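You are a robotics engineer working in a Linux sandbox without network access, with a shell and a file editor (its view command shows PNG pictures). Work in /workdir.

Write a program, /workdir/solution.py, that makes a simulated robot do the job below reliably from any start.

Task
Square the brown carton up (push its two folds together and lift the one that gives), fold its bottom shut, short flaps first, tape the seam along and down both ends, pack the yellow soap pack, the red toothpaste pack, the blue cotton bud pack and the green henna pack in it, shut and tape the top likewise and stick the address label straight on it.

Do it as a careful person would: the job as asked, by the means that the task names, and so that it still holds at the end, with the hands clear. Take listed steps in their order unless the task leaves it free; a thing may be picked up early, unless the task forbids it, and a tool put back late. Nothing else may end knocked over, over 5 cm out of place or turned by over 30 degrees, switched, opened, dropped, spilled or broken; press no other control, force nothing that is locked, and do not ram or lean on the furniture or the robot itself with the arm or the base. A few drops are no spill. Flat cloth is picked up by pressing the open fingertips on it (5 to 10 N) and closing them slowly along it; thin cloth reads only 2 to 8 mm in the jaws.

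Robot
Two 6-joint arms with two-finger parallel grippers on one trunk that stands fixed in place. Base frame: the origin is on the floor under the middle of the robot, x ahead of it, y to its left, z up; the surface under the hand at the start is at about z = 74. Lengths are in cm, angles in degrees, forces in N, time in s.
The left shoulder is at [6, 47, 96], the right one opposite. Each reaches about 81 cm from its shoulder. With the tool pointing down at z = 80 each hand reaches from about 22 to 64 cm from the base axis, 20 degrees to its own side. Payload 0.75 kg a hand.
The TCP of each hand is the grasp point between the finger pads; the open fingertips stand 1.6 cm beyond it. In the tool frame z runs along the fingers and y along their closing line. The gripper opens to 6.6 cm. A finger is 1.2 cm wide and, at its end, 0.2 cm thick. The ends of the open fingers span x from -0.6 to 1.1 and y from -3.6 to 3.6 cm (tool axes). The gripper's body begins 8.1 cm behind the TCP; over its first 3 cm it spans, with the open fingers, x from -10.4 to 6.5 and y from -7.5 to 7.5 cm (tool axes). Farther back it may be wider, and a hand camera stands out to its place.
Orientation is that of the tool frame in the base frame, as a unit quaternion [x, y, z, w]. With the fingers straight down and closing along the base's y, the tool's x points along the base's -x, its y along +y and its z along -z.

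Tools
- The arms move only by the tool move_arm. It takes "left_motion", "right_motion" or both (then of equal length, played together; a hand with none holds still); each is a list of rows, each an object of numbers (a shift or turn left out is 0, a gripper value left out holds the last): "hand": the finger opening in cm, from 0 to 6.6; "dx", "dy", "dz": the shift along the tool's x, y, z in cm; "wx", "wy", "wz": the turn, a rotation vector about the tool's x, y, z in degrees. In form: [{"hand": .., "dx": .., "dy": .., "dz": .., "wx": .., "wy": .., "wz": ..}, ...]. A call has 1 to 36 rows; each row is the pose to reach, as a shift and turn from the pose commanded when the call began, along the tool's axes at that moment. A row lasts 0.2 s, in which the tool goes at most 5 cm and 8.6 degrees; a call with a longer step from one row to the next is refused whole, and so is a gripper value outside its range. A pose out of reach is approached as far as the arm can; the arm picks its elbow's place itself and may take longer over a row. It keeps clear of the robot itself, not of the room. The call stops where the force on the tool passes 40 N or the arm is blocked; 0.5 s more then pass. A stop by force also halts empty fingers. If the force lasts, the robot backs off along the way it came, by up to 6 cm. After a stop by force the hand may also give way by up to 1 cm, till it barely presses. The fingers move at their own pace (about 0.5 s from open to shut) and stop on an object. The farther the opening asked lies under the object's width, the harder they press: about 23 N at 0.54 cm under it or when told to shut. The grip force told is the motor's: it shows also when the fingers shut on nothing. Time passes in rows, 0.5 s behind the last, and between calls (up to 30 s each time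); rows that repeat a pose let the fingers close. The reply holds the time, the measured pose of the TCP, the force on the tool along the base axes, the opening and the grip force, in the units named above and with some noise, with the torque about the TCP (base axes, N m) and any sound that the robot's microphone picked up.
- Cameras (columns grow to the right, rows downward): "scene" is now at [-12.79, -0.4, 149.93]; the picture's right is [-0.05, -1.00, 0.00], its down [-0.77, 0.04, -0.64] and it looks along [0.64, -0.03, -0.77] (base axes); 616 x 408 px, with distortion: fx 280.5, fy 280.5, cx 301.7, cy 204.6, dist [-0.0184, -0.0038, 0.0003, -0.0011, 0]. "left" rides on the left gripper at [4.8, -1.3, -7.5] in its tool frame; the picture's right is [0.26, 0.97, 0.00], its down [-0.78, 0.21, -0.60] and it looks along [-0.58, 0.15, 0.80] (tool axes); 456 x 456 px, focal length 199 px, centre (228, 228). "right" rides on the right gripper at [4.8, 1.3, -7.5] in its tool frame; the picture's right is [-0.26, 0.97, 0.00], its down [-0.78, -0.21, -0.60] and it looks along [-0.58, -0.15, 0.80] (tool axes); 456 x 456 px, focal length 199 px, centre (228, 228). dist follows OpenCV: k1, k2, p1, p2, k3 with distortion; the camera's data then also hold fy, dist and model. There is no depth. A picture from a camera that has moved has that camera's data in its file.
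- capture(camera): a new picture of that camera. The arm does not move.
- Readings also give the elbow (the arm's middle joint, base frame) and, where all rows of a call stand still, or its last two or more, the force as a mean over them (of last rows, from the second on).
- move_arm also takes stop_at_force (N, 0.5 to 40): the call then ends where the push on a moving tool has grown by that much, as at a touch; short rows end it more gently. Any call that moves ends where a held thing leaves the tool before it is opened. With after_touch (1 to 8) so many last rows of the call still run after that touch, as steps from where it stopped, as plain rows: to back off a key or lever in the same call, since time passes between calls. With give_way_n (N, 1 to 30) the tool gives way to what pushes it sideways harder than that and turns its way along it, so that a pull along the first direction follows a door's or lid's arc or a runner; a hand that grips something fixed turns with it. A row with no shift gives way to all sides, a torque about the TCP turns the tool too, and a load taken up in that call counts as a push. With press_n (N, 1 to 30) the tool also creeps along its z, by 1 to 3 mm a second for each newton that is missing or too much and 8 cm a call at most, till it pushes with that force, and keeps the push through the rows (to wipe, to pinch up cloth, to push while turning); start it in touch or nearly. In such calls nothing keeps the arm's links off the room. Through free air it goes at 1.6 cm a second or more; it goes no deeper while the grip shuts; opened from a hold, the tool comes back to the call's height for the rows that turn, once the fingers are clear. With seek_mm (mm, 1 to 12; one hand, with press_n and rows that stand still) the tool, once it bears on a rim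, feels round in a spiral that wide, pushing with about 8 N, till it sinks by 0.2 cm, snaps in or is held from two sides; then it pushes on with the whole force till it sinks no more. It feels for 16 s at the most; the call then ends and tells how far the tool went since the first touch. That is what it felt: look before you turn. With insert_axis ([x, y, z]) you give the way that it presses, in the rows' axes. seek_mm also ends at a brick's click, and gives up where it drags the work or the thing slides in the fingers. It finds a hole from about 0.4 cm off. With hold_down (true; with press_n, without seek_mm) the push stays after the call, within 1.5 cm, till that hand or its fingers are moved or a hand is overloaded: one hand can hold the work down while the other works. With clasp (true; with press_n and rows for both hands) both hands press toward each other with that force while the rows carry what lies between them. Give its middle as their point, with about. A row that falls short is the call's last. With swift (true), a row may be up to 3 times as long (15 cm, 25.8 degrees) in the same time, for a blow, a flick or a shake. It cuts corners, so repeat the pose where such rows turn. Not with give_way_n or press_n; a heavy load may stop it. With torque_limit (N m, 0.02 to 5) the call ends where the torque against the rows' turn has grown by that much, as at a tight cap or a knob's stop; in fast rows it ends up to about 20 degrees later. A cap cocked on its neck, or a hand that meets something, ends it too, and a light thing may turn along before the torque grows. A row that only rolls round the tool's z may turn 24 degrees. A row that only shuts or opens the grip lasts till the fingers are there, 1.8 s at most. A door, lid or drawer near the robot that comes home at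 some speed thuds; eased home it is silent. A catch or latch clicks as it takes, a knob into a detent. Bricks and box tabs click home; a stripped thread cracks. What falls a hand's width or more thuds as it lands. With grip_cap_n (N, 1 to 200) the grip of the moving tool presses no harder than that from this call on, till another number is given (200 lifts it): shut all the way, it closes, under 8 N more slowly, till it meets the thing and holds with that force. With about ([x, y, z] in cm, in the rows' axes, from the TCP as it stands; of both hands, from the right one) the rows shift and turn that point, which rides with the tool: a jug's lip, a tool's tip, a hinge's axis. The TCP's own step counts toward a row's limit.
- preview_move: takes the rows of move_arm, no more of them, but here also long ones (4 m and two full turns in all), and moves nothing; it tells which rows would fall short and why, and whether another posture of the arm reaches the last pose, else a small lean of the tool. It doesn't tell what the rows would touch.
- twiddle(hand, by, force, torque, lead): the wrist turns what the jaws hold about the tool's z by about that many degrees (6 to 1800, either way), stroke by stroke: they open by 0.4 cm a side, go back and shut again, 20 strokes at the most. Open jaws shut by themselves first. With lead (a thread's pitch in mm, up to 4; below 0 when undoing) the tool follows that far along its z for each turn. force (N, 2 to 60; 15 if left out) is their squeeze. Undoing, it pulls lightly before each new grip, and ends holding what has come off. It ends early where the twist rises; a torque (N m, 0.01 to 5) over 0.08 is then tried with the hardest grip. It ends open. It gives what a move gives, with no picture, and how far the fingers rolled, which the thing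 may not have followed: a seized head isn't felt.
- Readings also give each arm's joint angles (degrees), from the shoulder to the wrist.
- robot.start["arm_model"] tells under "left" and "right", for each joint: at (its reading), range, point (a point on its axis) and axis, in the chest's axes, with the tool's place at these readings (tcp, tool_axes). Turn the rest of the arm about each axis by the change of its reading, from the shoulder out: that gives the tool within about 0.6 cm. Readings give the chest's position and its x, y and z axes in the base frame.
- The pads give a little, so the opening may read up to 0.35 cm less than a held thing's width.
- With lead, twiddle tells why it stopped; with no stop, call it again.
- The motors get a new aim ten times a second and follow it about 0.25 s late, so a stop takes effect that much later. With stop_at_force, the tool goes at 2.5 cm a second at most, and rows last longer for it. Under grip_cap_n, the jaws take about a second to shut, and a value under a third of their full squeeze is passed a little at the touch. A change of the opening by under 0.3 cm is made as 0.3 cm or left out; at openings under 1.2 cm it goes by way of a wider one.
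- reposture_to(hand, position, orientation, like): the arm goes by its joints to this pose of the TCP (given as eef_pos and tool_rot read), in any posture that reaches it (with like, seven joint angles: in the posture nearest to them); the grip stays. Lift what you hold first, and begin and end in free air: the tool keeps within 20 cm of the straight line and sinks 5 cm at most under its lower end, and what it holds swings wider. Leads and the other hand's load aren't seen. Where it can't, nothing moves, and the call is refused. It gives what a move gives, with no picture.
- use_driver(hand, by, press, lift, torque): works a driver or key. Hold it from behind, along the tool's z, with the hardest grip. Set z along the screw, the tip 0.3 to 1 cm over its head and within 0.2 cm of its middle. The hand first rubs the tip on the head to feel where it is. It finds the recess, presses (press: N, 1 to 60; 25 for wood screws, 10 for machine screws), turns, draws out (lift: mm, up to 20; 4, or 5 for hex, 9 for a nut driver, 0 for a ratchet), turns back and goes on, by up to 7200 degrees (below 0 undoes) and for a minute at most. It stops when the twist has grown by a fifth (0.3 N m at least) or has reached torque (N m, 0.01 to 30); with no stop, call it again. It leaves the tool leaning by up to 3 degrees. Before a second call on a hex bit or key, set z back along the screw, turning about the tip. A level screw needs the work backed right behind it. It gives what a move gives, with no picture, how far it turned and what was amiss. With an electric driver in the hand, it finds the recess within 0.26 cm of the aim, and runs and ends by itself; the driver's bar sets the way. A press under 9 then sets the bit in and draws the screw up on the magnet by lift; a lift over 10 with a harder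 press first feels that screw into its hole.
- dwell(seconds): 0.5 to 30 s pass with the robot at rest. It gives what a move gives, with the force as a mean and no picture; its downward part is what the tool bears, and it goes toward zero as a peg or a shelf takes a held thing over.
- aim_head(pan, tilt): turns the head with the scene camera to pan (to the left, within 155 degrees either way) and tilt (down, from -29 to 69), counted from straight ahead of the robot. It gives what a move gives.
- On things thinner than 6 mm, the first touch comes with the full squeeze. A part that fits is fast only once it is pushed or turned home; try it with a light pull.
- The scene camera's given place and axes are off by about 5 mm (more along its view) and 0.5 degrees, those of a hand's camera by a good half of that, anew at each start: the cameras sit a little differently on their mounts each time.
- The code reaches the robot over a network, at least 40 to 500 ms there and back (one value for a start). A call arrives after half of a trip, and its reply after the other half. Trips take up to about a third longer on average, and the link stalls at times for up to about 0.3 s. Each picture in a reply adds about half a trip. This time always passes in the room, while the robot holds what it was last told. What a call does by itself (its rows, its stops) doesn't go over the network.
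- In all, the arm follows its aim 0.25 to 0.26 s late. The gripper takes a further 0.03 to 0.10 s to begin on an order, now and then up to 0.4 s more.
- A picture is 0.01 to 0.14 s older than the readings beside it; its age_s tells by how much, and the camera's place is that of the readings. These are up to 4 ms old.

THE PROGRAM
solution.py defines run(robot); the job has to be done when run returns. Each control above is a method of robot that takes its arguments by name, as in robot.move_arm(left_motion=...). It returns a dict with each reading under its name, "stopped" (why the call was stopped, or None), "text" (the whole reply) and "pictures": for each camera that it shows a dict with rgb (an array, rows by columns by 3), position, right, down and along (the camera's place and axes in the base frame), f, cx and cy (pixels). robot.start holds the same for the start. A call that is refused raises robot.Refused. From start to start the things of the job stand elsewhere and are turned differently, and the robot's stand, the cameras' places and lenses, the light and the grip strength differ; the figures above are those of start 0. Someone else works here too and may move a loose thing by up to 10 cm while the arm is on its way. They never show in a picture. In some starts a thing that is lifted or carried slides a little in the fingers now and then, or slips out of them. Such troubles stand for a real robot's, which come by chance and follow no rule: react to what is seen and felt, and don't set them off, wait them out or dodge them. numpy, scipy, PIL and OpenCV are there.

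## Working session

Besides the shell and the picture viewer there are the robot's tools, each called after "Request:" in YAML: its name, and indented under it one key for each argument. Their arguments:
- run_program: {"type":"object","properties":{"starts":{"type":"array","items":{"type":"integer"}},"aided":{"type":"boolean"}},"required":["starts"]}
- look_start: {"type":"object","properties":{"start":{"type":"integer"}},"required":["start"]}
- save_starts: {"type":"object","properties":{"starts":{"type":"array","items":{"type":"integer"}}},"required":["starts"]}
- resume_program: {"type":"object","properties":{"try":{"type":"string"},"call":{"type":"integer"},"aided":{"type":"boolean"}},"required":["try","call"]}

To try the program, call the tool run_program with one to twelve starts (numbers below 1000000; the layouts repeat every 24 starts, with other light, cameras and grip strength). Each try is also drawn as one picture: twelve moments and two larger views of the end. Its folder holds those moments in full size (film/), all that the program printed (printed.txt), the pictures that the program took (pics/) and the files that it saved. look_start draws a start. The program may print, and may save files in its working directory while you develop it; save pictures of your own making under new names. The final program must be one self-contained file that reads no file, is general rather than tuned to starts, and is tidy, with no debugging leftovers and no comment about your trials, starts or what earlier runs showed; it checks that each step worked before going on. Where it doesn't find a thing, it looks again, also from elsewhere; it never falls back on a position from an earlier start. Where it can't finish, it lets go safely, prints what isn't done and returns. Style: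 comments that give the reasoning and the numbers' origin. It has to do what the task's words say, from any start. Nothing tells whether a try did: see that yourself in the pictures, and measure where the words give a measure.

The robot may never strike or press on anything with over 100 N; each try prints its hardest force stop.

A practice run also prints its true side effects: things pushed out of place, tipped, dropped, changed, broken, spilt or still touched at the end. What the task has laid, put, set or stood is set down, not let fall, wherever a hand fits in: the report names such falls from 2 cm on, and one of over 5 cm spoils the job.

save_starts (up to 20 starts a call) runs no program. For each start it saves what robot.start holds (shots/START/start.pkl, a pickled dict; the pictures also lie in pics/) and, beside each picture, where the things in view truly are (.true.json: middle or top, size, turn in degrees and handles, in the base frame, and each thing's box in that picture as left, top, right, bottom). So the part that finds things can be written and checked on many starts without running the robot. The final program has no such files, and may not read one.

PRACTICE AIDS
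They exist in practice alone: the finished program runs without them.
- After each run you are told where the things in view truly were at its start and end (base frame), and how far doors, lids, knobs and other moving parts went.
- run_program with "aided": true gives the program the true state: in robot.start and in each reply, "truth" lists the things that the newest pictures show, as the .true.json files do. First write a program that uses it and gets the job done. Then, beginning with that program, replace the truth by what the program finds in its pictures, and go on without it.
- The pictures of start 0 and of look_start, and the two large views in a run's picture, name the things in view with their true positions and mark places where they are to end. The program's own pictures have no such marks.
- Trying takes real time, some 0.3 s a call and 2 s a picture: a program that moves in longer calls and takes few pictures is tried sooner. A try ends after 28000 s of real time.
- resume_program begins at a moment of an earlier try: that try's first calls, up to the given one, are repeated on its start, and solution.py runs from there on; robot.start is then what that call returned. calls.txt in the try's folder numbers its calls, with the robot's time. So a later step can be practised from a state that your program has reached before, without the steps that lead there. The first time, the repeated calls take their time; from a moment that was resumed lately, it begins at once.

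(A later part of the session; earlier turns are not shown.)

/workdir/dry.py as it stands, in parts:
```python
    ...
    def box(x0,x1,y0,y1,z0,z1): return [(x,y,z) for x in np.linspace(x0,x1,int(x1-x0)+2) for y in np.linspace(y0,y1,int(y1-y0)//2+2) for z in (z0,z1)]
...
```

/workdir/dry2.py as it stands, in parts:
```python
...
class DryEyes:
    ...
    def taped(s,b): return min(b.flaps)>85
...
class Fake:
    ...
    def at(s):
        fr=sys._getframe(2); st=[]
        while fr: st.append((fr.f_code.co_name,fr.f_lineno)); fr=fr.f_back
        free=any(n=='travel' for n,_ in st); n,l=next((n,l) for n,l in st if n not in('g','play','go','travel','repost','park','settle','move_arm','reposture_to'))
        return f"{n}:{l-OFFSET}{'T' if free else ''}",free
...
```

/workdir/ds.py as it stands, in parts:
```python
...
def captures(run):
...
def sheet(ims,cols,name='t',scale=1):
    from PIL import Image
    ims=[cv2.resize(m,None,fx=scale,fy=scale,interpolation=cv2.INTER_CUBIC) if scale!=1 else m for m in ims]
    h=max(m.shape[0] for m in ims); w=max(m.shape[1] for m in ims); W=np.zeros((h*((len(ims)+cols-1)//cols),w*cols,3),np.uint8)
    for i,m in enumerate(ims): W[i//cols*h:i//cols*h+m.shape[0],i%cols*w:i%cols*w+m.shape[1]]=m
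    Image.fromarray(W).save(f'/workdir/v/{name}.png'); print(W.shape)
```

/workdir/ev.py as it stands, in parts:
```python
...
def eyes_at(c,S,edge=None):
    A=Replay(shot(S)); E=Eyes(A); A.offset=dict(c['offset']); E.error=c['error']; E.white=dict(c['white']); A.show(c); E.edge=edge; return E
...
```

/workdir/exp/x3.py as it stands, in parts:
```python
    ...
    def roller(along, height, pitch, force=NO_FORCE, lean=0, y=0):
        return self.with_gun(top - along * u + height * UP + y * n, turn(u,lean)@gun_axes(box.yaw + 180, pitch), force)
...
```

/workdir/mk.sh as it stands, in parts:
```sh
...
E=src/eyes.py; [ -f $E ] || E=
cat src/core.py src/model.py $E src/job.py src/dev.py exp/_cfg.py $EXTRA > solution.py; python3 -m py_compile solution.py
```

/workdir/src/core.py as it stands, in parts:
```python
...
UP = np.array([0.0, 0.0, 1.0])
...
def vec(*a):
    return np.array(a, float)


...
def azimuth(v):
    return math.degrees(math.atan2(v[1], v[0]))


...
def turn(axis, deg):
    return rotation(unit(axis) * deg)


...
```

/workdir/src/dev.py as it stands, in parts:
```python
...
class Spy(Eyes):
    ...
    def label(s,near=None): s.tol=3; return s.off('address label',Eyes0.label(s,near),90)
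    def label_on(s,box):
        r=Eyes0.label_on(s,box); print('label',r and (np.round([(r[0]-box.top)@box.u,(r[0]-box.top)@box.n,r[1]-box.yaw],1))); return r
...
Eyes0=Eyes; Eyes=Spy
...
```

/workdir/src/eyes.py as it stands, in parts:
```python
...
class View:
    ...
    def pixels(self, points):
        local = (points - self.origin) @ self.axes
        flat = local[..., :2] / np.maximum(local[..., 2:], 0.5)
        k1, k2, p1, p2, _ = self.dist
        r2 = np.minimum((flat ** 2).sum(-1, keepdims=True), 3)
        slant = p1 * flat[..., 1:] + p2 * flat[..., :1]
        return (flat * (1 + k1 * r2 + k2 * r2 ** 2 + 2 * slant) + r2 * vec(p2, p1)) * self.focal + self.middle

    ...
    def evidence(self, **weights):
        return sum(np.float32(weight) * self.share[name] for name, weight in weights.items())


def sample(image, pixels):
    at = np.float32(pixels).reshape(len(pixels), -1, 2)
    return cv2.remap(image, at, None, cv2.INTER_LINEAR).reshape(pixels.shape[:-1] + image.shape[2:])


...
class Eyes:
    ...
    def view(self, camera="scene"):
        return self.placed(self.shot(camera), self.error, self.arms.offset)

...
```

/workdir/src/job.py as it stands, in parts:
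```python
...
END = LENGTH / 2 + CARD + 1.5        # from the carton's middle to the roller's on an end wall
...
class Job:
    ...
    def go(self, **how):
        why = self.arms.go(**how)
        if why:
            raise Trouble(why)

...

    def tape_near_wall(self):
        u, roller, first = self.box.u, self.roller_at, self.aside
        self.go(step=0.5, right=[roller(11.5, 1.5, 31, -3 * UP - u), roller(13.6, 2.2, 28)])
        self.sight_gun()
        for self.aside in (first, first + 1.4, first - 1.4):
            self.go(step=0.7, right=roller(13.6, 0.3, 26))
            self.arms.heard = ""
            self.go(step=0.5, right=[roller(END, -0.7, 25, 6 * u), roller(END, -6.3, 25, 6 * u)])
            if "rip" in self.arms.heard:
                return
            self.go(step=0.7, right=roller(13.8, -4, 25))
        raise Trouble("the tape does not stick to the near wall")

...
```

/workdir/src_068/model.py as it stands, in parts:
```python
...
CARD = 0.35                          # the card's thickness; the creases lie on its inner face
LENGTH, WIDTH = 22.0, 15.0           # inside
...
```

View /workdir/v/t.png

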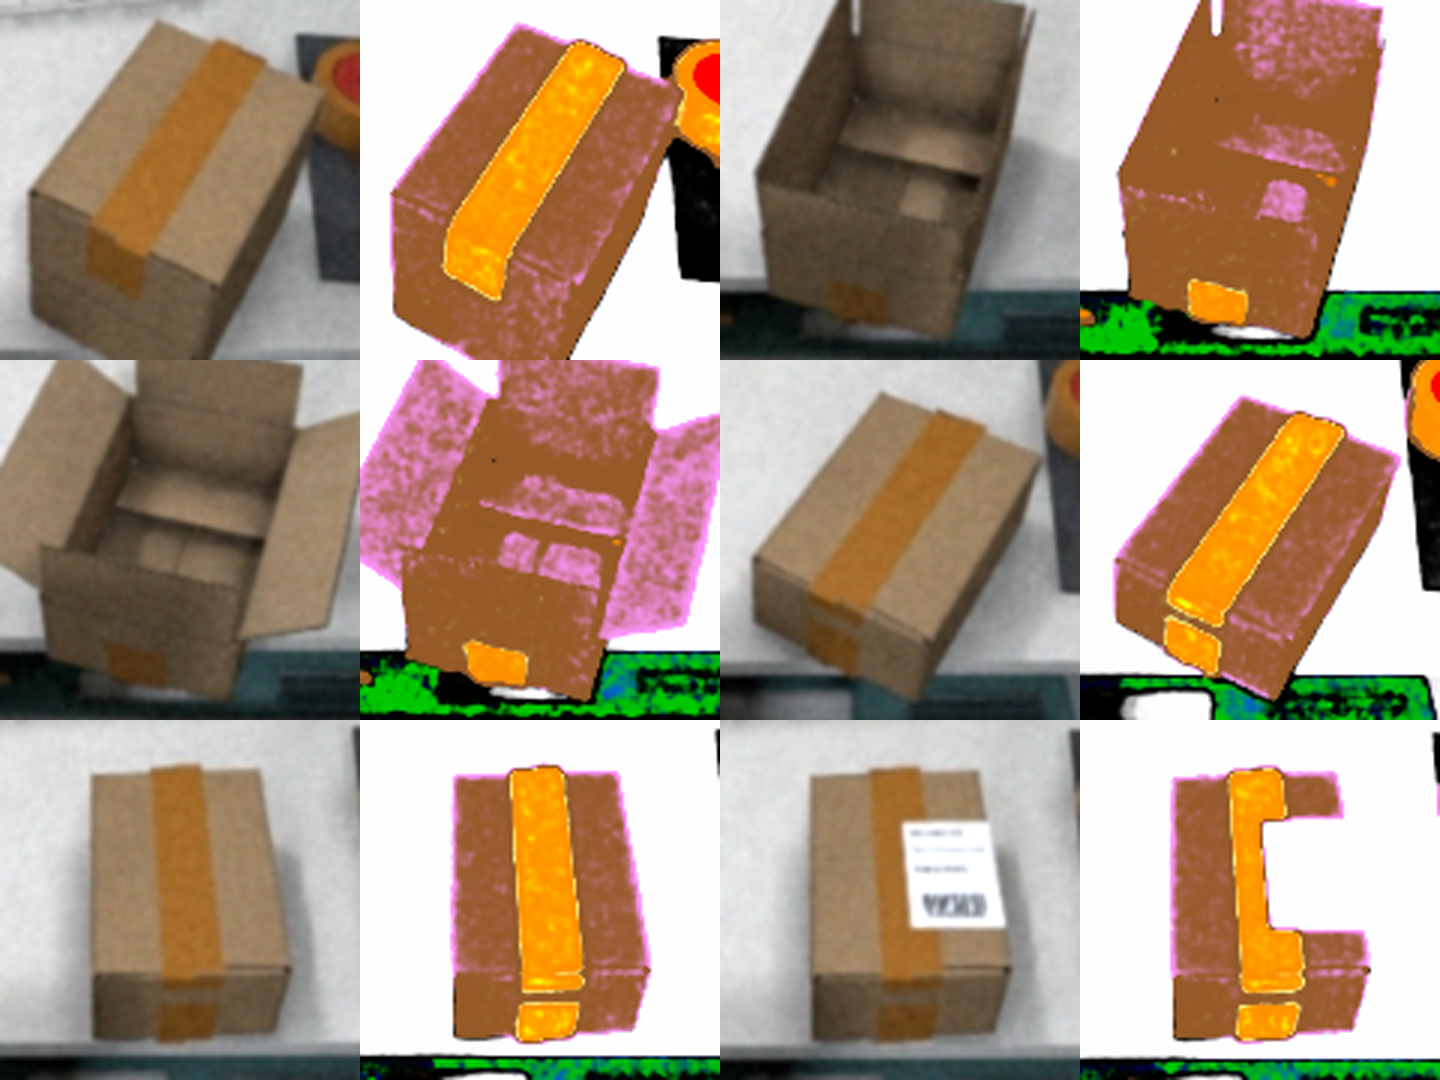

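```bash
cd /workdir && cat lg.py; cat gl.py; cat runs/068_start1/printed.txt | head -50
```

```text
#!/usr/bin/env python3
"""lg.py RUN from to : list calls"""
import sys,pickle,glob,os,numpy as np
from scipy.spatial.transform import Rotation as Rot
np.set_printoptions(precision=1,suppress=True,linewidth=220)
def load(r):
    r,_,st=str(r).partition('_'); d=glob.glob(f'/workdir/runs/{int(r):03d}_start'+(st or '*'))[0]; L=pickle.load(open(d+'/log.pkl','rb')); base=int(open(d+'/base.txt').read()) if os.path.exists(d+'/base.txt') else 0
    src=open(d+'/solution.py').read().split('\n'); off=next(i for i,l in enumerate(src) if '- the job' in l)-2
    return d,L,base,off
_G={}; exec(open('/workdir/src/core.py').read(),_G)
def tpose(e,s):
    p=np.array(e[s+'_eef_pos']); R=Rot.from_quat(e[s+'_tool_rot']).as_matrix()
    if not e.get('offset'): return p,R
    return _G['arm_chain'](s,_G['posture'](s,p,R,near=np.delete(e[s+'_joint angles'],2),margin=-20)+e['offset'][s])[:2]
def ang(r): return ' '.join(f"{''.join(w[0] for w in t['name'].split()[2:])}{t['now']:.0f}" for t in sorted(r.get('truth',[]),key=lambda t:t['name']) if 'now' in t and (abs(t['now'])>3) and t['name'].split()[2:] not in (['back','wall'],['right','wall']))
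if __name__=='__main__':
    d,L,base,off=load(sys.argv[1]); a,b=int(sys.argv[2]),int(sys.argv[3]); sides=sys.argv[4] if len(sys.argv)>4 else ''
    for k,e in enumerate(L):
        n=base+k+1
        if not a<=n<=b: continue
        nm,l=next(((n_,l) for n_,l in e['stack'] if n_ not in('g','play','go','travel','repost','park','settle','T','picture','shot')),('?',0))
        o=f"{n} {nm[:8]}:{l-off} "+(e['args']['camera'] if e['call']=='capture' else '' if e['call']=='move_arm' else e['call'][:6])
        if e.get('stopped'): o+=' STOP '+e['stopped'][15:60]
        if e.get('heard'): o+=' '+str(e['heard'])[:12]
        nxt=L[k+1]['cmd0'] if k+1<len(L) else None
        for s in('left','right'):
            if s+'_eef_pos' in e and (s+'_motion' in e['args'] or s[0] in sides):
                p,R=tpose(e,s); o+=f" {s[0]}{p+R@[.25,0,1.6]}"+(f"e{p-nxt[s][0]}" if nxt else '')+f"o{e[s+'_opening']:.1f}"
        T={t['name']:t for t in e.get('truth',[])}; c=T.get('brown carton')
        if c: o+=f" C{c['centre']}y{c['yaw']:.0f}t{c.get('tilt')}"
        if 'a' in sides: o+=' '+ang(e)
        for key in sys.argv[5:]:
            for nme,t in T.items():
                if key in nme: o+=f" {key}{t['centre']}y{t.get('yaw')}t{t.get('tilt')}"
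        print(o)
#!/usr/bin/env python3
"""gl.py RUN from to: true roller path in the carton's frame"""
import sys
from lg import *
G={}; exec(open('/workdir/solution.py').read(),G); globals().update({k:G[k] for k in 'true_carton true_gun Carton vec UP INVERTED azimuth math wrap'.split()})
d,L,base,off=load(sys.argv[1]); a,b=int(sys.argv[2]),int(sys.argv[3])
for k,e in enumerate(L):
    n=base+k+1
    T={t['name']:t for t in e.get('truth',[])}
    if not a<=n<=b or 'right_eef_pos' not in e or 'red tape gun' not in T: continue
    box=true_carton(e['truth'],Carton(INVERTED,40,-10,-32)); R=Rot.from_quat(e['right_tool_rot']).as_matrix(); p=np.array(e['right_eef_pos'])
    if box is None: continue
    r,A=true_gun(T['red tape gun'],R); q=r-box.top
    nm,l=next(((n_,l) for n_,l in e['stack'] if n_ not in('g','play','go','travel','repost','park','settle','T','picture','shot')),('?',0))
    print(n,l,'roller',vec(-q@box.u,q@box.n,q[2]),'pitch %.0f'%math.degrees(math.atan2(-A[2,0],A[:,0]@box.u)),'lean %.0f'%math.degrees(math.asin(A[:,0]@box.n)),'inhand',R.T@(r-p),'F',np.array(e['right_force'])@np.c_[box.u,box.n,UP],'box %.1f %.1f %.0f'%(box.x,box.y,box.yaw),e.get('heard',''))
#0 finding the carton @0 t=0
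   cal 11 0.90 [ 0.1  0.4 -0.3 -1.7 -0.8 -4.9] [ 0.7  0.3 -0.4 -1.1 -2.7  0. ]
   blue cott off [ 0.6  1.1 -0. ] 14
#1 squaring the carton up @44 t=88
   lyi 38.5,5.1 y-90 c4 f0/0/0/0
   lyi 38.5,5.0 y-91 c25 f0/0/0/0 [0.5 0.4]
   lyi 38.0,-5.8 y-91 c90 f0/0/0/0 [0.5 0.3]
#2 standing it bottom up @87 t=173
   bot 38.3,-4.8 y-91 c91 f0/0/0/0 [0.9 0.2]
#3 folding the bottom's s @102 t=208
   bot 39.0,-11.3 y-31 c87 f104/103/0/0 [0.6 0.3]
#4 shutting and taping th @114 t=239
   bot 39.2,-11.4 y-31 c87 f95/95/54/53 [0.7 0.1]
   red tape  off [1.1 0.2 0. ] 0
   red tape  off [1.  0.2 0. ] 1
   bot 39.1,-11.5 y-30 c87 f90/90/90/90 TRUE bot 38.5,-11.9 y-31 c87 f90/106/90/91 t0
#5 turning it over @168 t=386
   upr 37.0,-2.5 y-18 c92 f0/0/0/0 [0.3 0.4]
#6 packing @184 t=420
   upr 36.8,-2.7 y-18 c93 f0/0/-51/-51 [0.4 0.3]
   upr 36.9,-2.7 y-18 c93 f0/0/-51/-51 [0.5 0.2]
   upr 37.0,-2.8 y-18 c92 f0/0/-51/-51 [0.6 0.1]
   blue cott off [ 0.6  1.1 -0. ] 12
   upr 37.0,-2.8 y-17 c93 f0/0/-51/-51 [0.6 0.2]
   upr 37.0,-2.7 y-17 c92 f0/0/-51/-51 [0.6 0.3]
   upr 37.0,-2.8 y-17 c92 f0/0/-51/-51 [0.5 0.3]
#7 shutting and taping th @290 t=581
   upr 38.7,-11.7 y-32 c92 f0/0/-51/-51 [0.7 0.1]
   upr 39.5,-10.5 y-33 c95 f95/95/48/49 [0.4 0.4]
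   red tape  off [1.2 0.2 0. ] 1
   red tape  off [1.1 0.2 0. ] 1
   upr 39.6,-10.5 y-33 c94 f90/90/90/90 TRUE upr 39.0,-10.9 y-33 c93 f90/104/90/90 t0
#8 moving it for the labe @383 t=811
   upr 41.7,-7.8 y0 c94 f90/90/90/90 TRUE upr 41.4,-8.0 y1 c90 f90/104/90/90 t0
#9 sticking the label on @398 t=841
   address l off [1.2 0.2 0. ] -0
   upr 42.0,-7.8 y0 c93 f90/80/87/90 TRUE upr 41.5,-8.2 y0 c93 f90/104/87/90 t0
```

```bash
cd /workdir && python3 gl.py 68_1 140 166; echo; python3 gl.py 68_1 350 382; python3 lg.py 68_1 366 376 r
```

```text
140 1385 roller [-12.9   0.3  -4.9] pitch 105 lean -0 inhand [12.9  0.4 13.1] F [14.1  7.  -7.2] box 38.5 -11.8 -31 
141 1386 roller [-13.    0.2  -0.5] pitch 103 lean -1 inhand [12.8  0.4 13.3] F [13.9  6.7 -8.7] box 38.4 -11.8 -31 rip, rip
142 1421 roller [-10.7   0.    1.9] pitch 95 lean 0 inhand [12.3  2.  13.3] F [14.3 16.2  1. ] box 38.5 -11.8 -31 
143 1422 roller [2.5 0.5 1.4] pitch 81 lean 1 inhand [11.4  3.1 13.2] F [ 3.  12.5  5.8] box 38.5 -11.8 -31 rip, rip, rip, rip
144 1423 roller [2.5 0.5 1.4] pitch 81 lean 1 inhand [11.4  3.1 13.3] F [3.  9.8 5.4] box 38.5 -11.8 -31 
145 1424 roller [2.4 0.6 1.4] pitch 80 lean 1 inhand [11.3  3.  13.4] F [2.3 5.8 2.3] box 38.5 -11.8 -31 
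146 1425 roller [2.6 0.5 1.4] pitch 81 lean 1 inhand [11.4  3.2 13.2] F [1.1 4.3 1.9] box 38.5 -11.8 -31 
148 1427 roller [10.6  0.4  1.5] pitch 32 lean 0 inhand [11.1  2.7 12.6] F [ 9.1 -8.3  0.8] box 38.5 -11.8 -31 rip, rip, rip, rip
149 1428 roller [11.2  0.4  1.4] pitch 33 lean -0 inhand [11.1  2.8 12.4] F [ 6.1 -7.9  1.5] box 38.5 -11.8 -31 
151 1399 roller [14.2  0.4  1.6] pitch 31 lean -0 inhand [10.9  4.3 12.3] F [ 10.2 -10.1  -4.7] box 38.5 -11.8 -31 
153 1402 roller [14.3  0.4  0.2] pitch 27 lean 0 inhand [10.9  4.3 12.3] F [ 0.8 -1.6  0.7] box 38.5 -11.8 -31 
154 1404 roller [12.7 -0.1 -4.3] pitch 27 lean -3 inhand [11.4  5.1 11.4] F [-6.7 -0.4  1.3] box 38.5 -11.9 -31 rip, rip
155 1432 roller [18.9 -0.2 -3.6] pitch 61 lean -2 inhand [11.4  5.5 11.9] F [-4.3  4.2 -9.9] box 38.5 -11.9 -31 
156 1444 roller [19.1 -0.3  7.4] pitch 63 lean -2 inhand [11.4  5.1 12. ] F [  2.5  -4.6 -10.4] box 38.5 -11.9 -31 snap
157 1445 roller [19.1 -0.4  7.5] pitch 63 lean -2 inhand [11.5  5.  12.1] F [ 1.2 -3.5 -9.7] box 38.5 -11.8 -31 
158 1446 roller [19.  -0.1  7.6] pitch 63 lean -1 inhand [11.3  4.9 12.3] F [ 0.2 -1.6 -7.8] box 38.5 -11.9 -31 
159 1447 roller [  5.9 -12.3  12.4] pitch 68 lean -1 inhand [11.6  4.3 12.3] F [-3.3  7.8  3.9] box 38.5 -11.9 -31 
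160 1352 roller [-37.1 -11.3  -3.4] pitch 10 lean 25 inhand [10.8  0.9 13.7] F [-0.9  1.2  1. ] box 38.5 -11.9 -31 
162 1354 roller [-37.1 -10.8 -11. ] pitch 1 lean 25 inhand [ 9.4  1.6 14.1] F [0.9 0.9 2.1] box 38.5 -11.9 -31 
163 1355 roller [-37.3 -10.5 -13.7] pitch -0 lean 25 inhand [ 9.4  1.8 14.1] F [-4.3 -6.9  6.6] box 38.5 -11.9 -31 
164 923 roller [-37.3 -10.5 -13.8] pitch 0 lean 25 inhand [ 9.   2.1 14. ] F [-3.1 -3.7  2. ] box 38.5 -11.9 -31 
165 1359 roller [-37.3 -10.5 -13.7] pitch -0 lean 25 inhand [ 2.5  0.6 23.4] F [ 3.7  7.4 -7.8] box 38.5 -11.9 -31 
166 1360 roller [-29.1   1.2 -13.6] pitch -0 lean 45 inhand [-12.6  20.9  33.8] F [ 1.4  0.4 -6.7] box 38.5 -11.9 -31 

350 1382 roller [-14.7  -0.3  -5.8] pitch 111 lean 0 inhand [13.   2.2 12.9] F [-13.8 -10.9  -3.1] box 39.0 -10.9 -32 
351 1385 roller [-13.    0.1  -5.2] pitch 103 lean -1 inhand [13.3 -0.3 13. ] F [19.5 12.9 -8.1] box 39.0 -10.9 -32 rip
352 1386 roller [-13.1   0.1  -0.7] pitch 101 lean -1 inhand [12.9 -0.2 13.2] F [  9.6   4.  -12.7] box 39.0 -10.9 -33 snap, rip, rip
353 1421 roller [-9.7 -0.3  2. ] pitch 96 lean -0 inhand [12.6  2.2 13. ] F [11.6 14.8 -3.3] box 39.0 -10.9 -33 
354 1422 roller [3.2 0.1 1.2] pitch 82 lean -0 inhand [11.6  3.4 13.1] F [2.9 9.6 0.3] box 39.0 -10.9 -32 rip, rip, rip, rip
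355 1423 roller [ 3.3 -0.   1.2] pitch 82 lean -0 inhand [11.6  3.4 13.1] F [2.8 8.2 0. ] box 39.0 -10.9 -33 
356 1424 roller [ 3.3 -0.   1.2] pitch 82 lean -0 inhand [11.6  3.4 13.1] F [1.8 9.8 1.7] box 39.0 -10.9 -33 
357 1424 roller [ 3.2 -0.   1.2] pitch 82 lean -0 inhand [11.6  3.4 13.1] F [ 2.7 10.4  2.1] box 39.0 -10.9 -33 
358 1424 roller [ 3.2 -0.   1.2] pitch 82 lean -0 inhand [11.6  3.4 13.1] F [3.4 9.2 1.7] box 39.0 -10.9 -33 
359 1425 roller [ 3.3 -0.1  1.2] pitch 82 lean -0 inhand [11.6  3.4 13.1] F [1.8 7.7 1.8] box 39.0 -10.9 -33 
361 1427 roller [10.9  0.3  1.2] pitch 32 lean -0 inhand [11.1  2.7 12.6] F [ 7.2 -8.2  3.4] box 39.0 -10.9 -33 rip, rip
362 1428 roller [10.9  0.2  1.3] pitch 32 lean -1 inhand [11.3  2.6 12.5] F [ 6.4 -6.8  3. ] box 39.0 -10.9 -33 
364 1399 roller [14.8  0.6  1. ] pitch 32 lean 2 inhand [10.2  4.8 13. ] F [  9.7 -10.4  -1.7] box 39.0 -10.9 -33 
366 1402 roller [14.9 -0.  -0.3] pitch 28 lean -0 inhand [10.4  4.7 12.9] F [10.1 -9.1 -2.4] box 39.0 -10.9 -33 
367 1404 roller [12.8 -0.7 -1.1] pitch 18 lean -2 inhand [11.3  3.3 12.2] F [-11.9  -0.6   9.2] box 39.0 -10.9 -33 rip
368 1432 roller [18.5 -0.5 -3.7] pitch 60 lean -2 inhand [11.   5.2 12.9] F [-9.1 13.2 -6.6] box 39.0 -10.9 -33 
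369 1444 roller [18.7 -0.7  7.2] pitch 62 lean -2 inhand [11.   4.9 13. ] F [ -2.5   3.5 -10.4] box 39.0 -10.9 -33 snap
370 1445 roller [18.6 -0.5  7.4] pitch 62 lean -2 inhand [10.9  4.7 13.1] F [-2.3  3.9 -9.6] box 39.0 -10.9 -33 
371 1446 roller [18.6 -0.4  7.5] pitch 62 lean -1 inhand [10.8  4.7 13.1] F [-2.6  3.5 -8.7] box 39.0 -10.9 -33 
372 1446 roller [18.6 -0.4  7.5] pitch 62 lean -1 inhand [10.8  4.7 13.1] F [-3.5  4.3 -7.6] box 39.0 -10.9 -33 
373 1446 roller [18.6 -0.4  7.6] pitch 62 lean -1 inhand [10.9  4.7 13.1] F [-3.9  4.8 -7.1] box 39.0 -10.9 -33 
374 1447 roller [  5.9 -12.6  12.1] pitch 68 lean -1 inhand [11.   4.4 13.1] F [-4.3  9.3  0. ] box 39.0 -10.9 -33 
375 1352 roller [-37.4 -10.    4.5] pitch 9 lean 29 inhand [10.1  1.  14.3] F [-0.5  0.8  1. ] box 39.0 -10.9 -33 
377 1354 roller [-37.6 -10.2  -3.4] pitch 1 lean 27 inhand [ 8.9  1.7 14.7] F [0.8 0.3 2.2] box 39.0 -10.9 -33 
378 1355 roller [-37.7 -10.   -6.5] pitch -0 lean 27 inhand [ 8.9  1.8 14.7] F [-3.8 -6.   4.6] box 39.0 -10.9 -33 
379 923 roller [-37.7 -10.   -6.5] pitch 0 lean 27 inhand [ 8.4  2.  14.7] F [-1.2 -3.4  2.7] box 39.0 -10.9 -33 
380 1359 roller [-37.7 -10.1  -6.4] pitch -0 lean 27 inhand [ 1.8  0.9 23.5] F [ 4.6  7.3 -6.6] box 39.0 -10.9 -33 
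381 1360 roller [-29.2   1.4  -6.3] pitch -0 lean 47 inhand [-13.4  20.1  34.2] F [ 2.1  0.9 -6.7] box 39.0 -10.9 -33 
366 tape_nea:569  r[16.   5.2 94.6]e[-0.  -0.  -0.2]o2.2 C[35.1, -17.5, 79.0]y148t90
367 tape_nea:571  rip r[16.5  5.  91.1]e[-3.6  1.5  1.3]o2.2 C[35.2, -17.5, 79.0]y148t90
368 lay_stri:599  r[19.4  3.  96.7]e[-0.2  0.1 -0.8]o2.2 C[35.2, -17.5, 79.0]y148t90
369 step:611  snap r[ 19.9   2.8 107.9]e[-0.2  0.2 -0.8]o2.2 C[35.2, -17.5, 79.0]y148t90
370 step:612  l[46.6 -3.9 90.4]e[ 0.  -0.  -0.9]o0.0 r[ 19.9   2.8 108. ]e[-0.2  0.2 -0.7]o2.2 C[35.2, -17.5, 79.0]y148t90
371 step:613  l[ 58.7   6.6 103.6]e[ 0.2 -0.  -0.8]o0.0 r[ 19.9   2.8 108.1]e[-0.2  0.2 -0.6]o2.2 C[35.2, -17.5, 79.0]y148t90
372 step:613 repost r[ 19.9   2.8 108.2]e[-0.2  0.2 -0.5]o2.2 C[35.2, -17.5, 79.0]y148t90
373 step:613  l[ 40.6  45.8 102.6]e[ 0.1 -0.2  0.2]o0.0 r[ 19.9   2.8 108.3]e[-0.2  0.2 -0.5]o2.2 C[35.2, -17.5, 79.0]y148t90
374 step:614  r[ 25.6 -15.3 113.3]e[-0.2 -0.   0. ]o2.2 C[35.2, -17.5, 79.0]y148t90
375 put_gun_:519  r[ 49.4 -34.9  90.1]e[ 0.1  0.1 -0. ]o2.2 C[35.2, -17.5, 79.0]y148t90
376 held_gun:-27 right C[35.2, -17.5, 79.0]y148t90
```

```bash
cd /workdir && for s in 11 16; do python3 gl.py 68_$s 100 200 | grep -E " (1399|1402|1404|1432|1385|1386) "; done; python3 lg.py 68_1 153 155 r; diff <(sed -n '/def tape_near_wall/,/def lay_strip/p' src_068/job.py) <(sed -n '/def tape_near_wall/,/def lay_strip/p' src/job.py); ls runs/068_start1/film runs/068_start1; for r in 60 63 64_1 64_11; do echo $r; python3 gl.py $r 0 500 2>/dev/null | awk '$4 ~ /\[12\.|\[13\./' | head; done
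```

```text
162 1385 roller [-13.    0.4  -4.8] pitch 105 lean -0 inhand [12.3  2.3 12.2] F [22.8 15.  -3.5] box 40.0 -11.6 -34 rip
163 1386 roller [-13.    0.2  -0.6] pitch 103 lean -1 inhand [12.4  2.2 12.2] F [  9.4   2.5 -12.3] box 40.0 -11.6 -34 rip
173 1399 roller [13.9 -0.7  2. ] pitch 29 lean -0 inhand [15.9  3.7 12.6] F [ 12.2 -10.7  -5.7] box 40.1 -11.6 -34 
175 1402 roller [14.6  0.2  0.1] pitch 27 lean 0 inhand [15.8  3.8 12.7] F [ 11.6 -11.5  -4.6] box 40.1 -11.6 -34 
176 1404 roller [12.7 -0.2 -0.9] pitch 19 lean -1 inhand [16.6  3.6 11.6] F [-14.3   4.   11.9] box 40.1 -11.6 -34 rip
177 1432 roller [18.2 -1.4 -3.7] pitch 60 lean -4 inhand [15.7  3.7 11.5] F [-5.8  6.4 -8.3] box 40.1 -11.6 -34 rip
162 1385 roller [-13.    0.8  -5.1] pitch 105 lean -1 inhand [12.4  0.1 15.3] F [28.2 20.4 -0.9] box 42.8 -11.3 -35 
163 1386 roller [-12.2   1.    0.8] pitch 103 lean -0 inhand [12.2 -0.  15.3] F [ -9.5 -15.3  -9.9] box 42.8 -11.3 -35 rip, rip
173 1399 roller [15.  -0.1  1. ] pitch 31 lean 0 inhand [ 9.4  1.1 15.1] F [ 11.4 -12.   -6.6] box 42.9 -11.2 -35 
175 1402 roller [15.3  0.2 -0.6] pitch 29 lean -0 inhand [ 9.4  1.1 15. ] F [ 11.2 -12.8  -5.1] box 42.9 -11.2 -35 
176 1404 roller [12.7 -0.  -5. ] pitch 28 lean -2 inhand [ 9.1  1.6 14.9] F [-6.1  0.5  2.7] box 42.9 -11.2 -35 rip, rip
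177 1432 roller [19.2 -0.1 -4.4] pitch 61 lean -1 inhand [ 9.6  1.7 15.4] F [-6.   9.1 -5.9] box 42.9 -11.2 -35 
153 tape_nea:569  r[ 15.8   3.9 102. ]e[-0.2  0.  -0. ]o2.2 C[34.2, -18.2, 86.4]y-31t90
154 tape_nea:571  rip, rip r[17.6  3.4 97.5]e[-2.4  1.1  0.4]o2.2 C[34.3, -18.3, 86.4]y-31t90
155 lay_stri:599  r[ 19.1   2.  104. ]e[-0.5  0.3 -0.7]o2.2 C[34.3, -18.3, 86.4]y-31t90
8c8
<             self.go(step=0.5, right=[roller(END, -0.7, 25, 6 * u), roller(END, -5.3, 25, 6 * u)])
---
>             self.go(step=0.5, right=[roller(END, -0.7, 25, 6 * u), roller(END, -6.3, 25, 6 * u)])
runs/068_start1:
calls.txt
film
film.png
log.pkl
pics
printed.txt
solution.py

runs/068_start1/film:
00_0s.png
01_78s.png
02_108s.png
03_211s.png
04_371s.png
05_462s.png
06_528s.png
07_589s.png
08_691s.png
09_810s.png
10_841s.png
11_898s.png
60
107 845 roller [13.3 -0.  -1.7] pitch 30 lean -3 inhand [10.9  5.  15.5] F [-1.5  1.   0.7] box 39.0 -11.2 -30 rip
108 846 roller [12.6  0.2 -5.9] pitch 32 lean -3 inhand [10.9  5.9 15.2] F [-9.3  1.3  2.4] box 39.0 -11.2 -30 rip, rip
63
107 846 roller [13.6 -0.3 -2.1] pitch 32 lean -1 inhand [11.5  5.5 15.4] F [-2.2  0.4  0.9] box 39.1 -11.7 -32 
108 847 roller [12.6 -0.4 -6. ] pitch 32 lean -2 inhand [11.8  5.9 15. ] F [-8.9  0.9  2.4] box 39.1 -11.7 -32 rip, rip
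299 847 roller [12.9 -1.8 -6.2] pitch 32 lean -4 inhand [13.3  5.5 13.4] F [-6.6 -0.5  2.8] box 38.7 -12.4 -33 
64_1
185 858 roller [12.7  0.3 -1. ] pitch 19 lean -2 inhand [13.2  3.4 12.9] F [-13.2   3.7   9.6] box 39.5 -11.3 -33 rip
64_11
161 858 roller [12.7 -0.1 -5.3] pitch 30 lean -1 inhand [13.5  4.9 14.5] F [-10.5   1.5   3.8] box 39.2 -10.8 -34 rip, rip, rip
```

```bash
cd /workdir && cat > exp/v7.py <<'E'
exec(open('/workdir/ev.py').read())
ims=[]
C=[c for c in captures('68_1') if c['cam']=='right' and c['n']>300 and c['n']<380]
print([(c['n'],c['who']) for c in C])
for c in C[:2]:
    E=eyes_at(c,1); v=E.view('right')
    g=next(t for t in c['truth'] if t['name']=='red tape gun'); ctr=vec(*g['centre']); yaw=azimuth(ctr-vec(*g['handles'][0]))-10.25
    for z in (0,2.6):
        cells=np.mgrid[20:-2:-0.04,10:-10:-0.04,z:z+1][...,0].transpose(1,2,0)@turn(UP,yaw).T+ctr+vec(.6,.2,0)
        im=np.clip(sample(v.rgb,v.pixels(cells))*300,0,255).astype(np.uint8)
        cv2.circle(im,(int((10+4.75)/.04),int((20-13.85)/.04)),int(1.5/.04),(0,255,0),1)
        ims.append(im)
for c in C[-2:-1]: ims.append(c['pic']['rgb'])
sheet(ims,3)
E
python3 exp/v7.py
```

```text
[(337, 'gun'), (339, 'gun'), (346, 'held_gun'), (349, 'held_gun'), (360, 'held_gun'), (363, 'held_gun'), (365, 'held_gun'), (376, 'held_gun')]
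(1100, 1500, 3)
```

View /workdir/v/t.png

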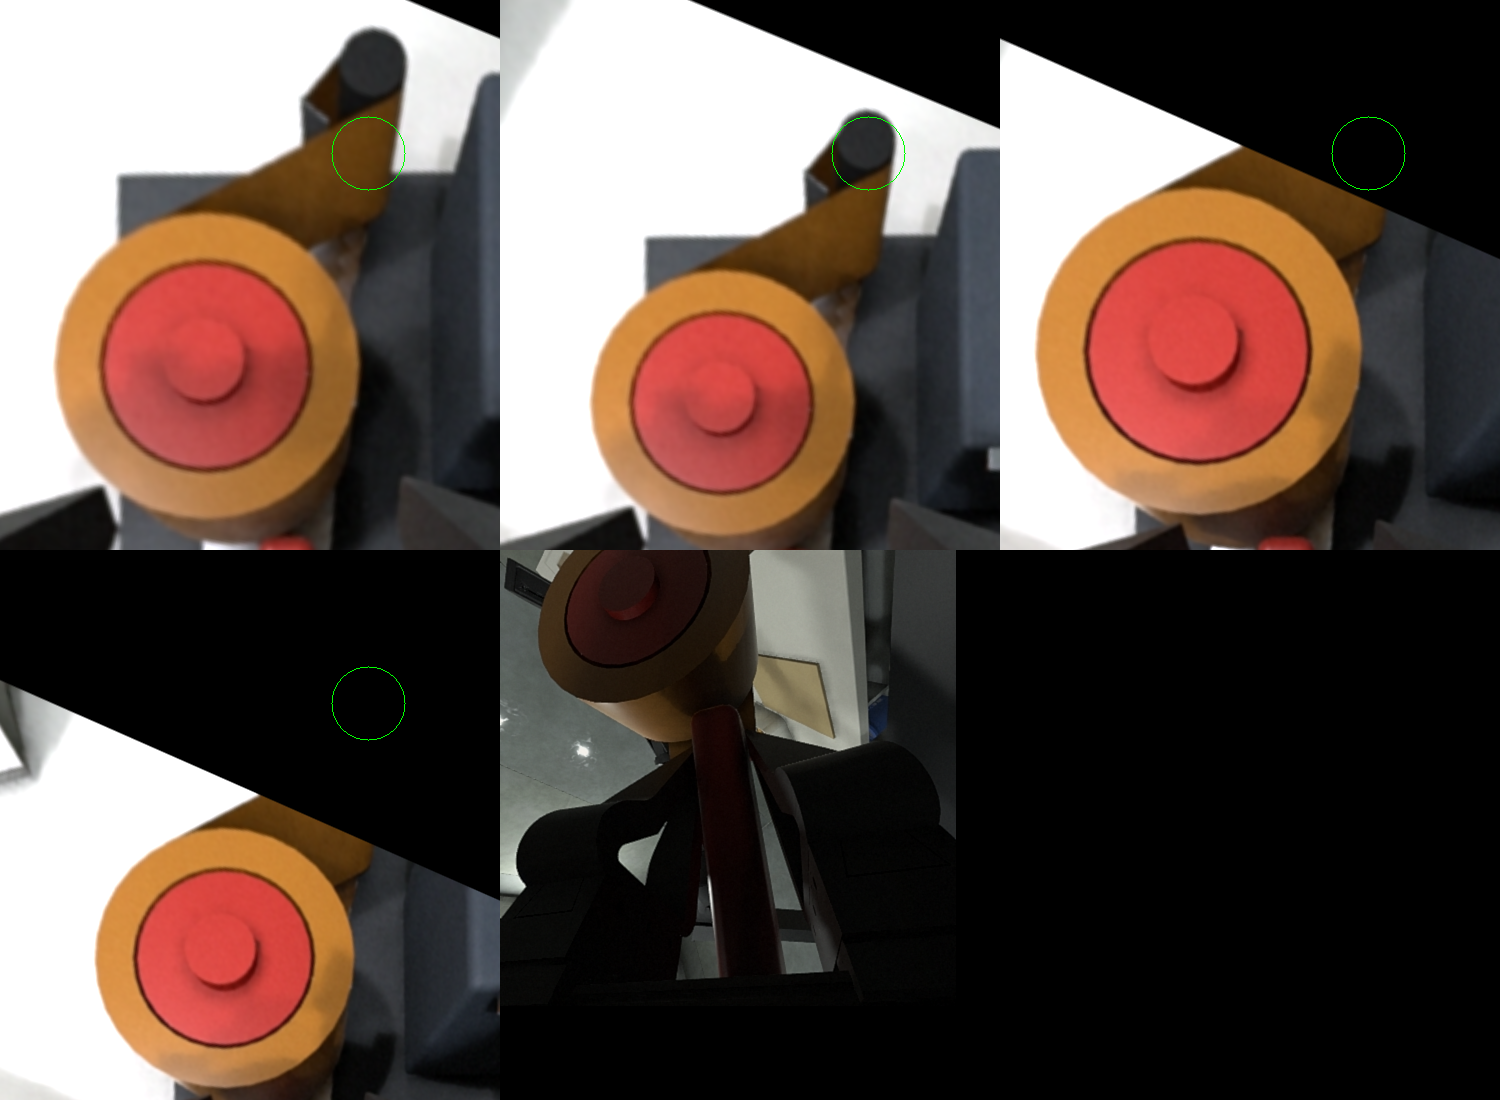

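```bash
cd /workdir && python3 - <<'E'
s=open('src/job.py').read()
s=s.replace('''    def tape_near_wall(self):
        u, roller, first''','''    def tape_near_wall(self):
        """Pressed on within 1 cm of the rim, the roller would catch there, so it starts lower."""
        u, roller, first''')
s=s.replace('''            self.go(step=0.7, right=roller(13.6, 0.3, 26))
            self.arms.heard = ""
            self.go(step=0.5, right=[roller(END, -0.7, 25, 6 * u), roller(END, -6.3, 25, 6 * u)])''','''            self.go(step=0.7, right=[roller(13.6, 0.3, 26), roller(13.4, -1.5, 25)])
            self.arms.heard = ""
            self.go(step=0.5, right=[roller(END, -2.2, 25, 6 * u), roller(END, -5.8, 25, 6 * u)])''')
open('src/job.py','w').write(s)
s=open('dry2.py').read()
s=s.replace("'move_arm','reposture_to'))","'move_arm','reposture_to','call'))")
open('dry2.py','w').write(s)
s=open('lg.py').read()
s=s.replace("'picture','shot')","'picture','shot','call','wait','jaws','view')")
open('lg.py','w').write(s)
s=open('gl.py').read()
s=s.replace("'picture','shot')","'picture','shot','call','wait','jaws','view')")
open('gl.py','w').write(s)
s=open('src/dev.py').read()
s=s.replace('''    def label_on(s,box):''','''    def taped(s,box):
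        r=Eyes0.taped(s,box)
        if min(box.flaps[2:])>80:
            v=s.latest; w=np.array([box.top-(LENGTH/2+CARD)*box.u-d*UP for d in np.arange(0.5,7,.5)])
            print('tail',''.join('#' if a>.5 else '.' for a in sample(v.evidence(tape=1,yellow=1),v.pixels(w[:,None]+np.arange(-1,1.1,.5)[:,None]*box.n)).mean(1)),int(r),end=' ')
        return r
    def label_on(s,box):''')
open('src/dev.py','w').write(s)
E
./mk.sh see && python3 dry2.py 3 | tail -30
```

```text
      repost left dq=[-2. -3.  2. 10.  7. -1.] step:686T
   step:729 l sp1.8
   step:736 l sp1.5
   step:729 l sp1.9
   step:736 l sp1.6
#7@216       repost right dq=[  7.   5.   9. -21. -30.  10.] step:407T
      repost right dq=[ -6.   1. -14.  21.  32. -12.] step:414T
   fold_top_short_flaps:456T r CARTON=2.3
      repost right dq=[ -3. -16.  27. -20. -32.  19.] fold_long_flaps:442T
   fold_long_flaps:442T l CARTON=1.9
      repost left dq=[-15.   7.  -9. -19. -35.   1.] fold_long_flaps:442T
      repost left dq=[ -9. -14.  12.  32.  30. -24.] step:479T
      repost right dq=[-15.  -1. -10.  33.  29. -27.] step:479T
   jaws:90 r handle=-0.7
   take_gun:508 r handle=-0.0
   lay_strip:609 HANDS 2.1
   lay_strip:610 HANDS 2.2
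      repost left dq=[-11.   9. -21. -37. -35.  10.] lay_strip:611T
   lay_strip:612 HANDS 3.6
      repost left dq=[-12. -15.   8.  35.  24. -29.] step:632T
   put_gun_back:541 r table=0.1
   jaws:90 r table=0.1 handle=0.4
   put_gun_back:545 r handle=0.5
#8@291       repost right dq=[ 15.   1.  11. -35. -29.  30.] step:407T
   step:409 r jmp21
      repost left dq=[-2. -1.  0. -4.  2.  5.] step:414T
      repost right dq=[ -4.  -8.   2.  31.  30. -18.] step:414T
#9@303       repost right dq=[  -1.   23.   34.    5. -102.   86.] label:759
DONE
time 902.2
```

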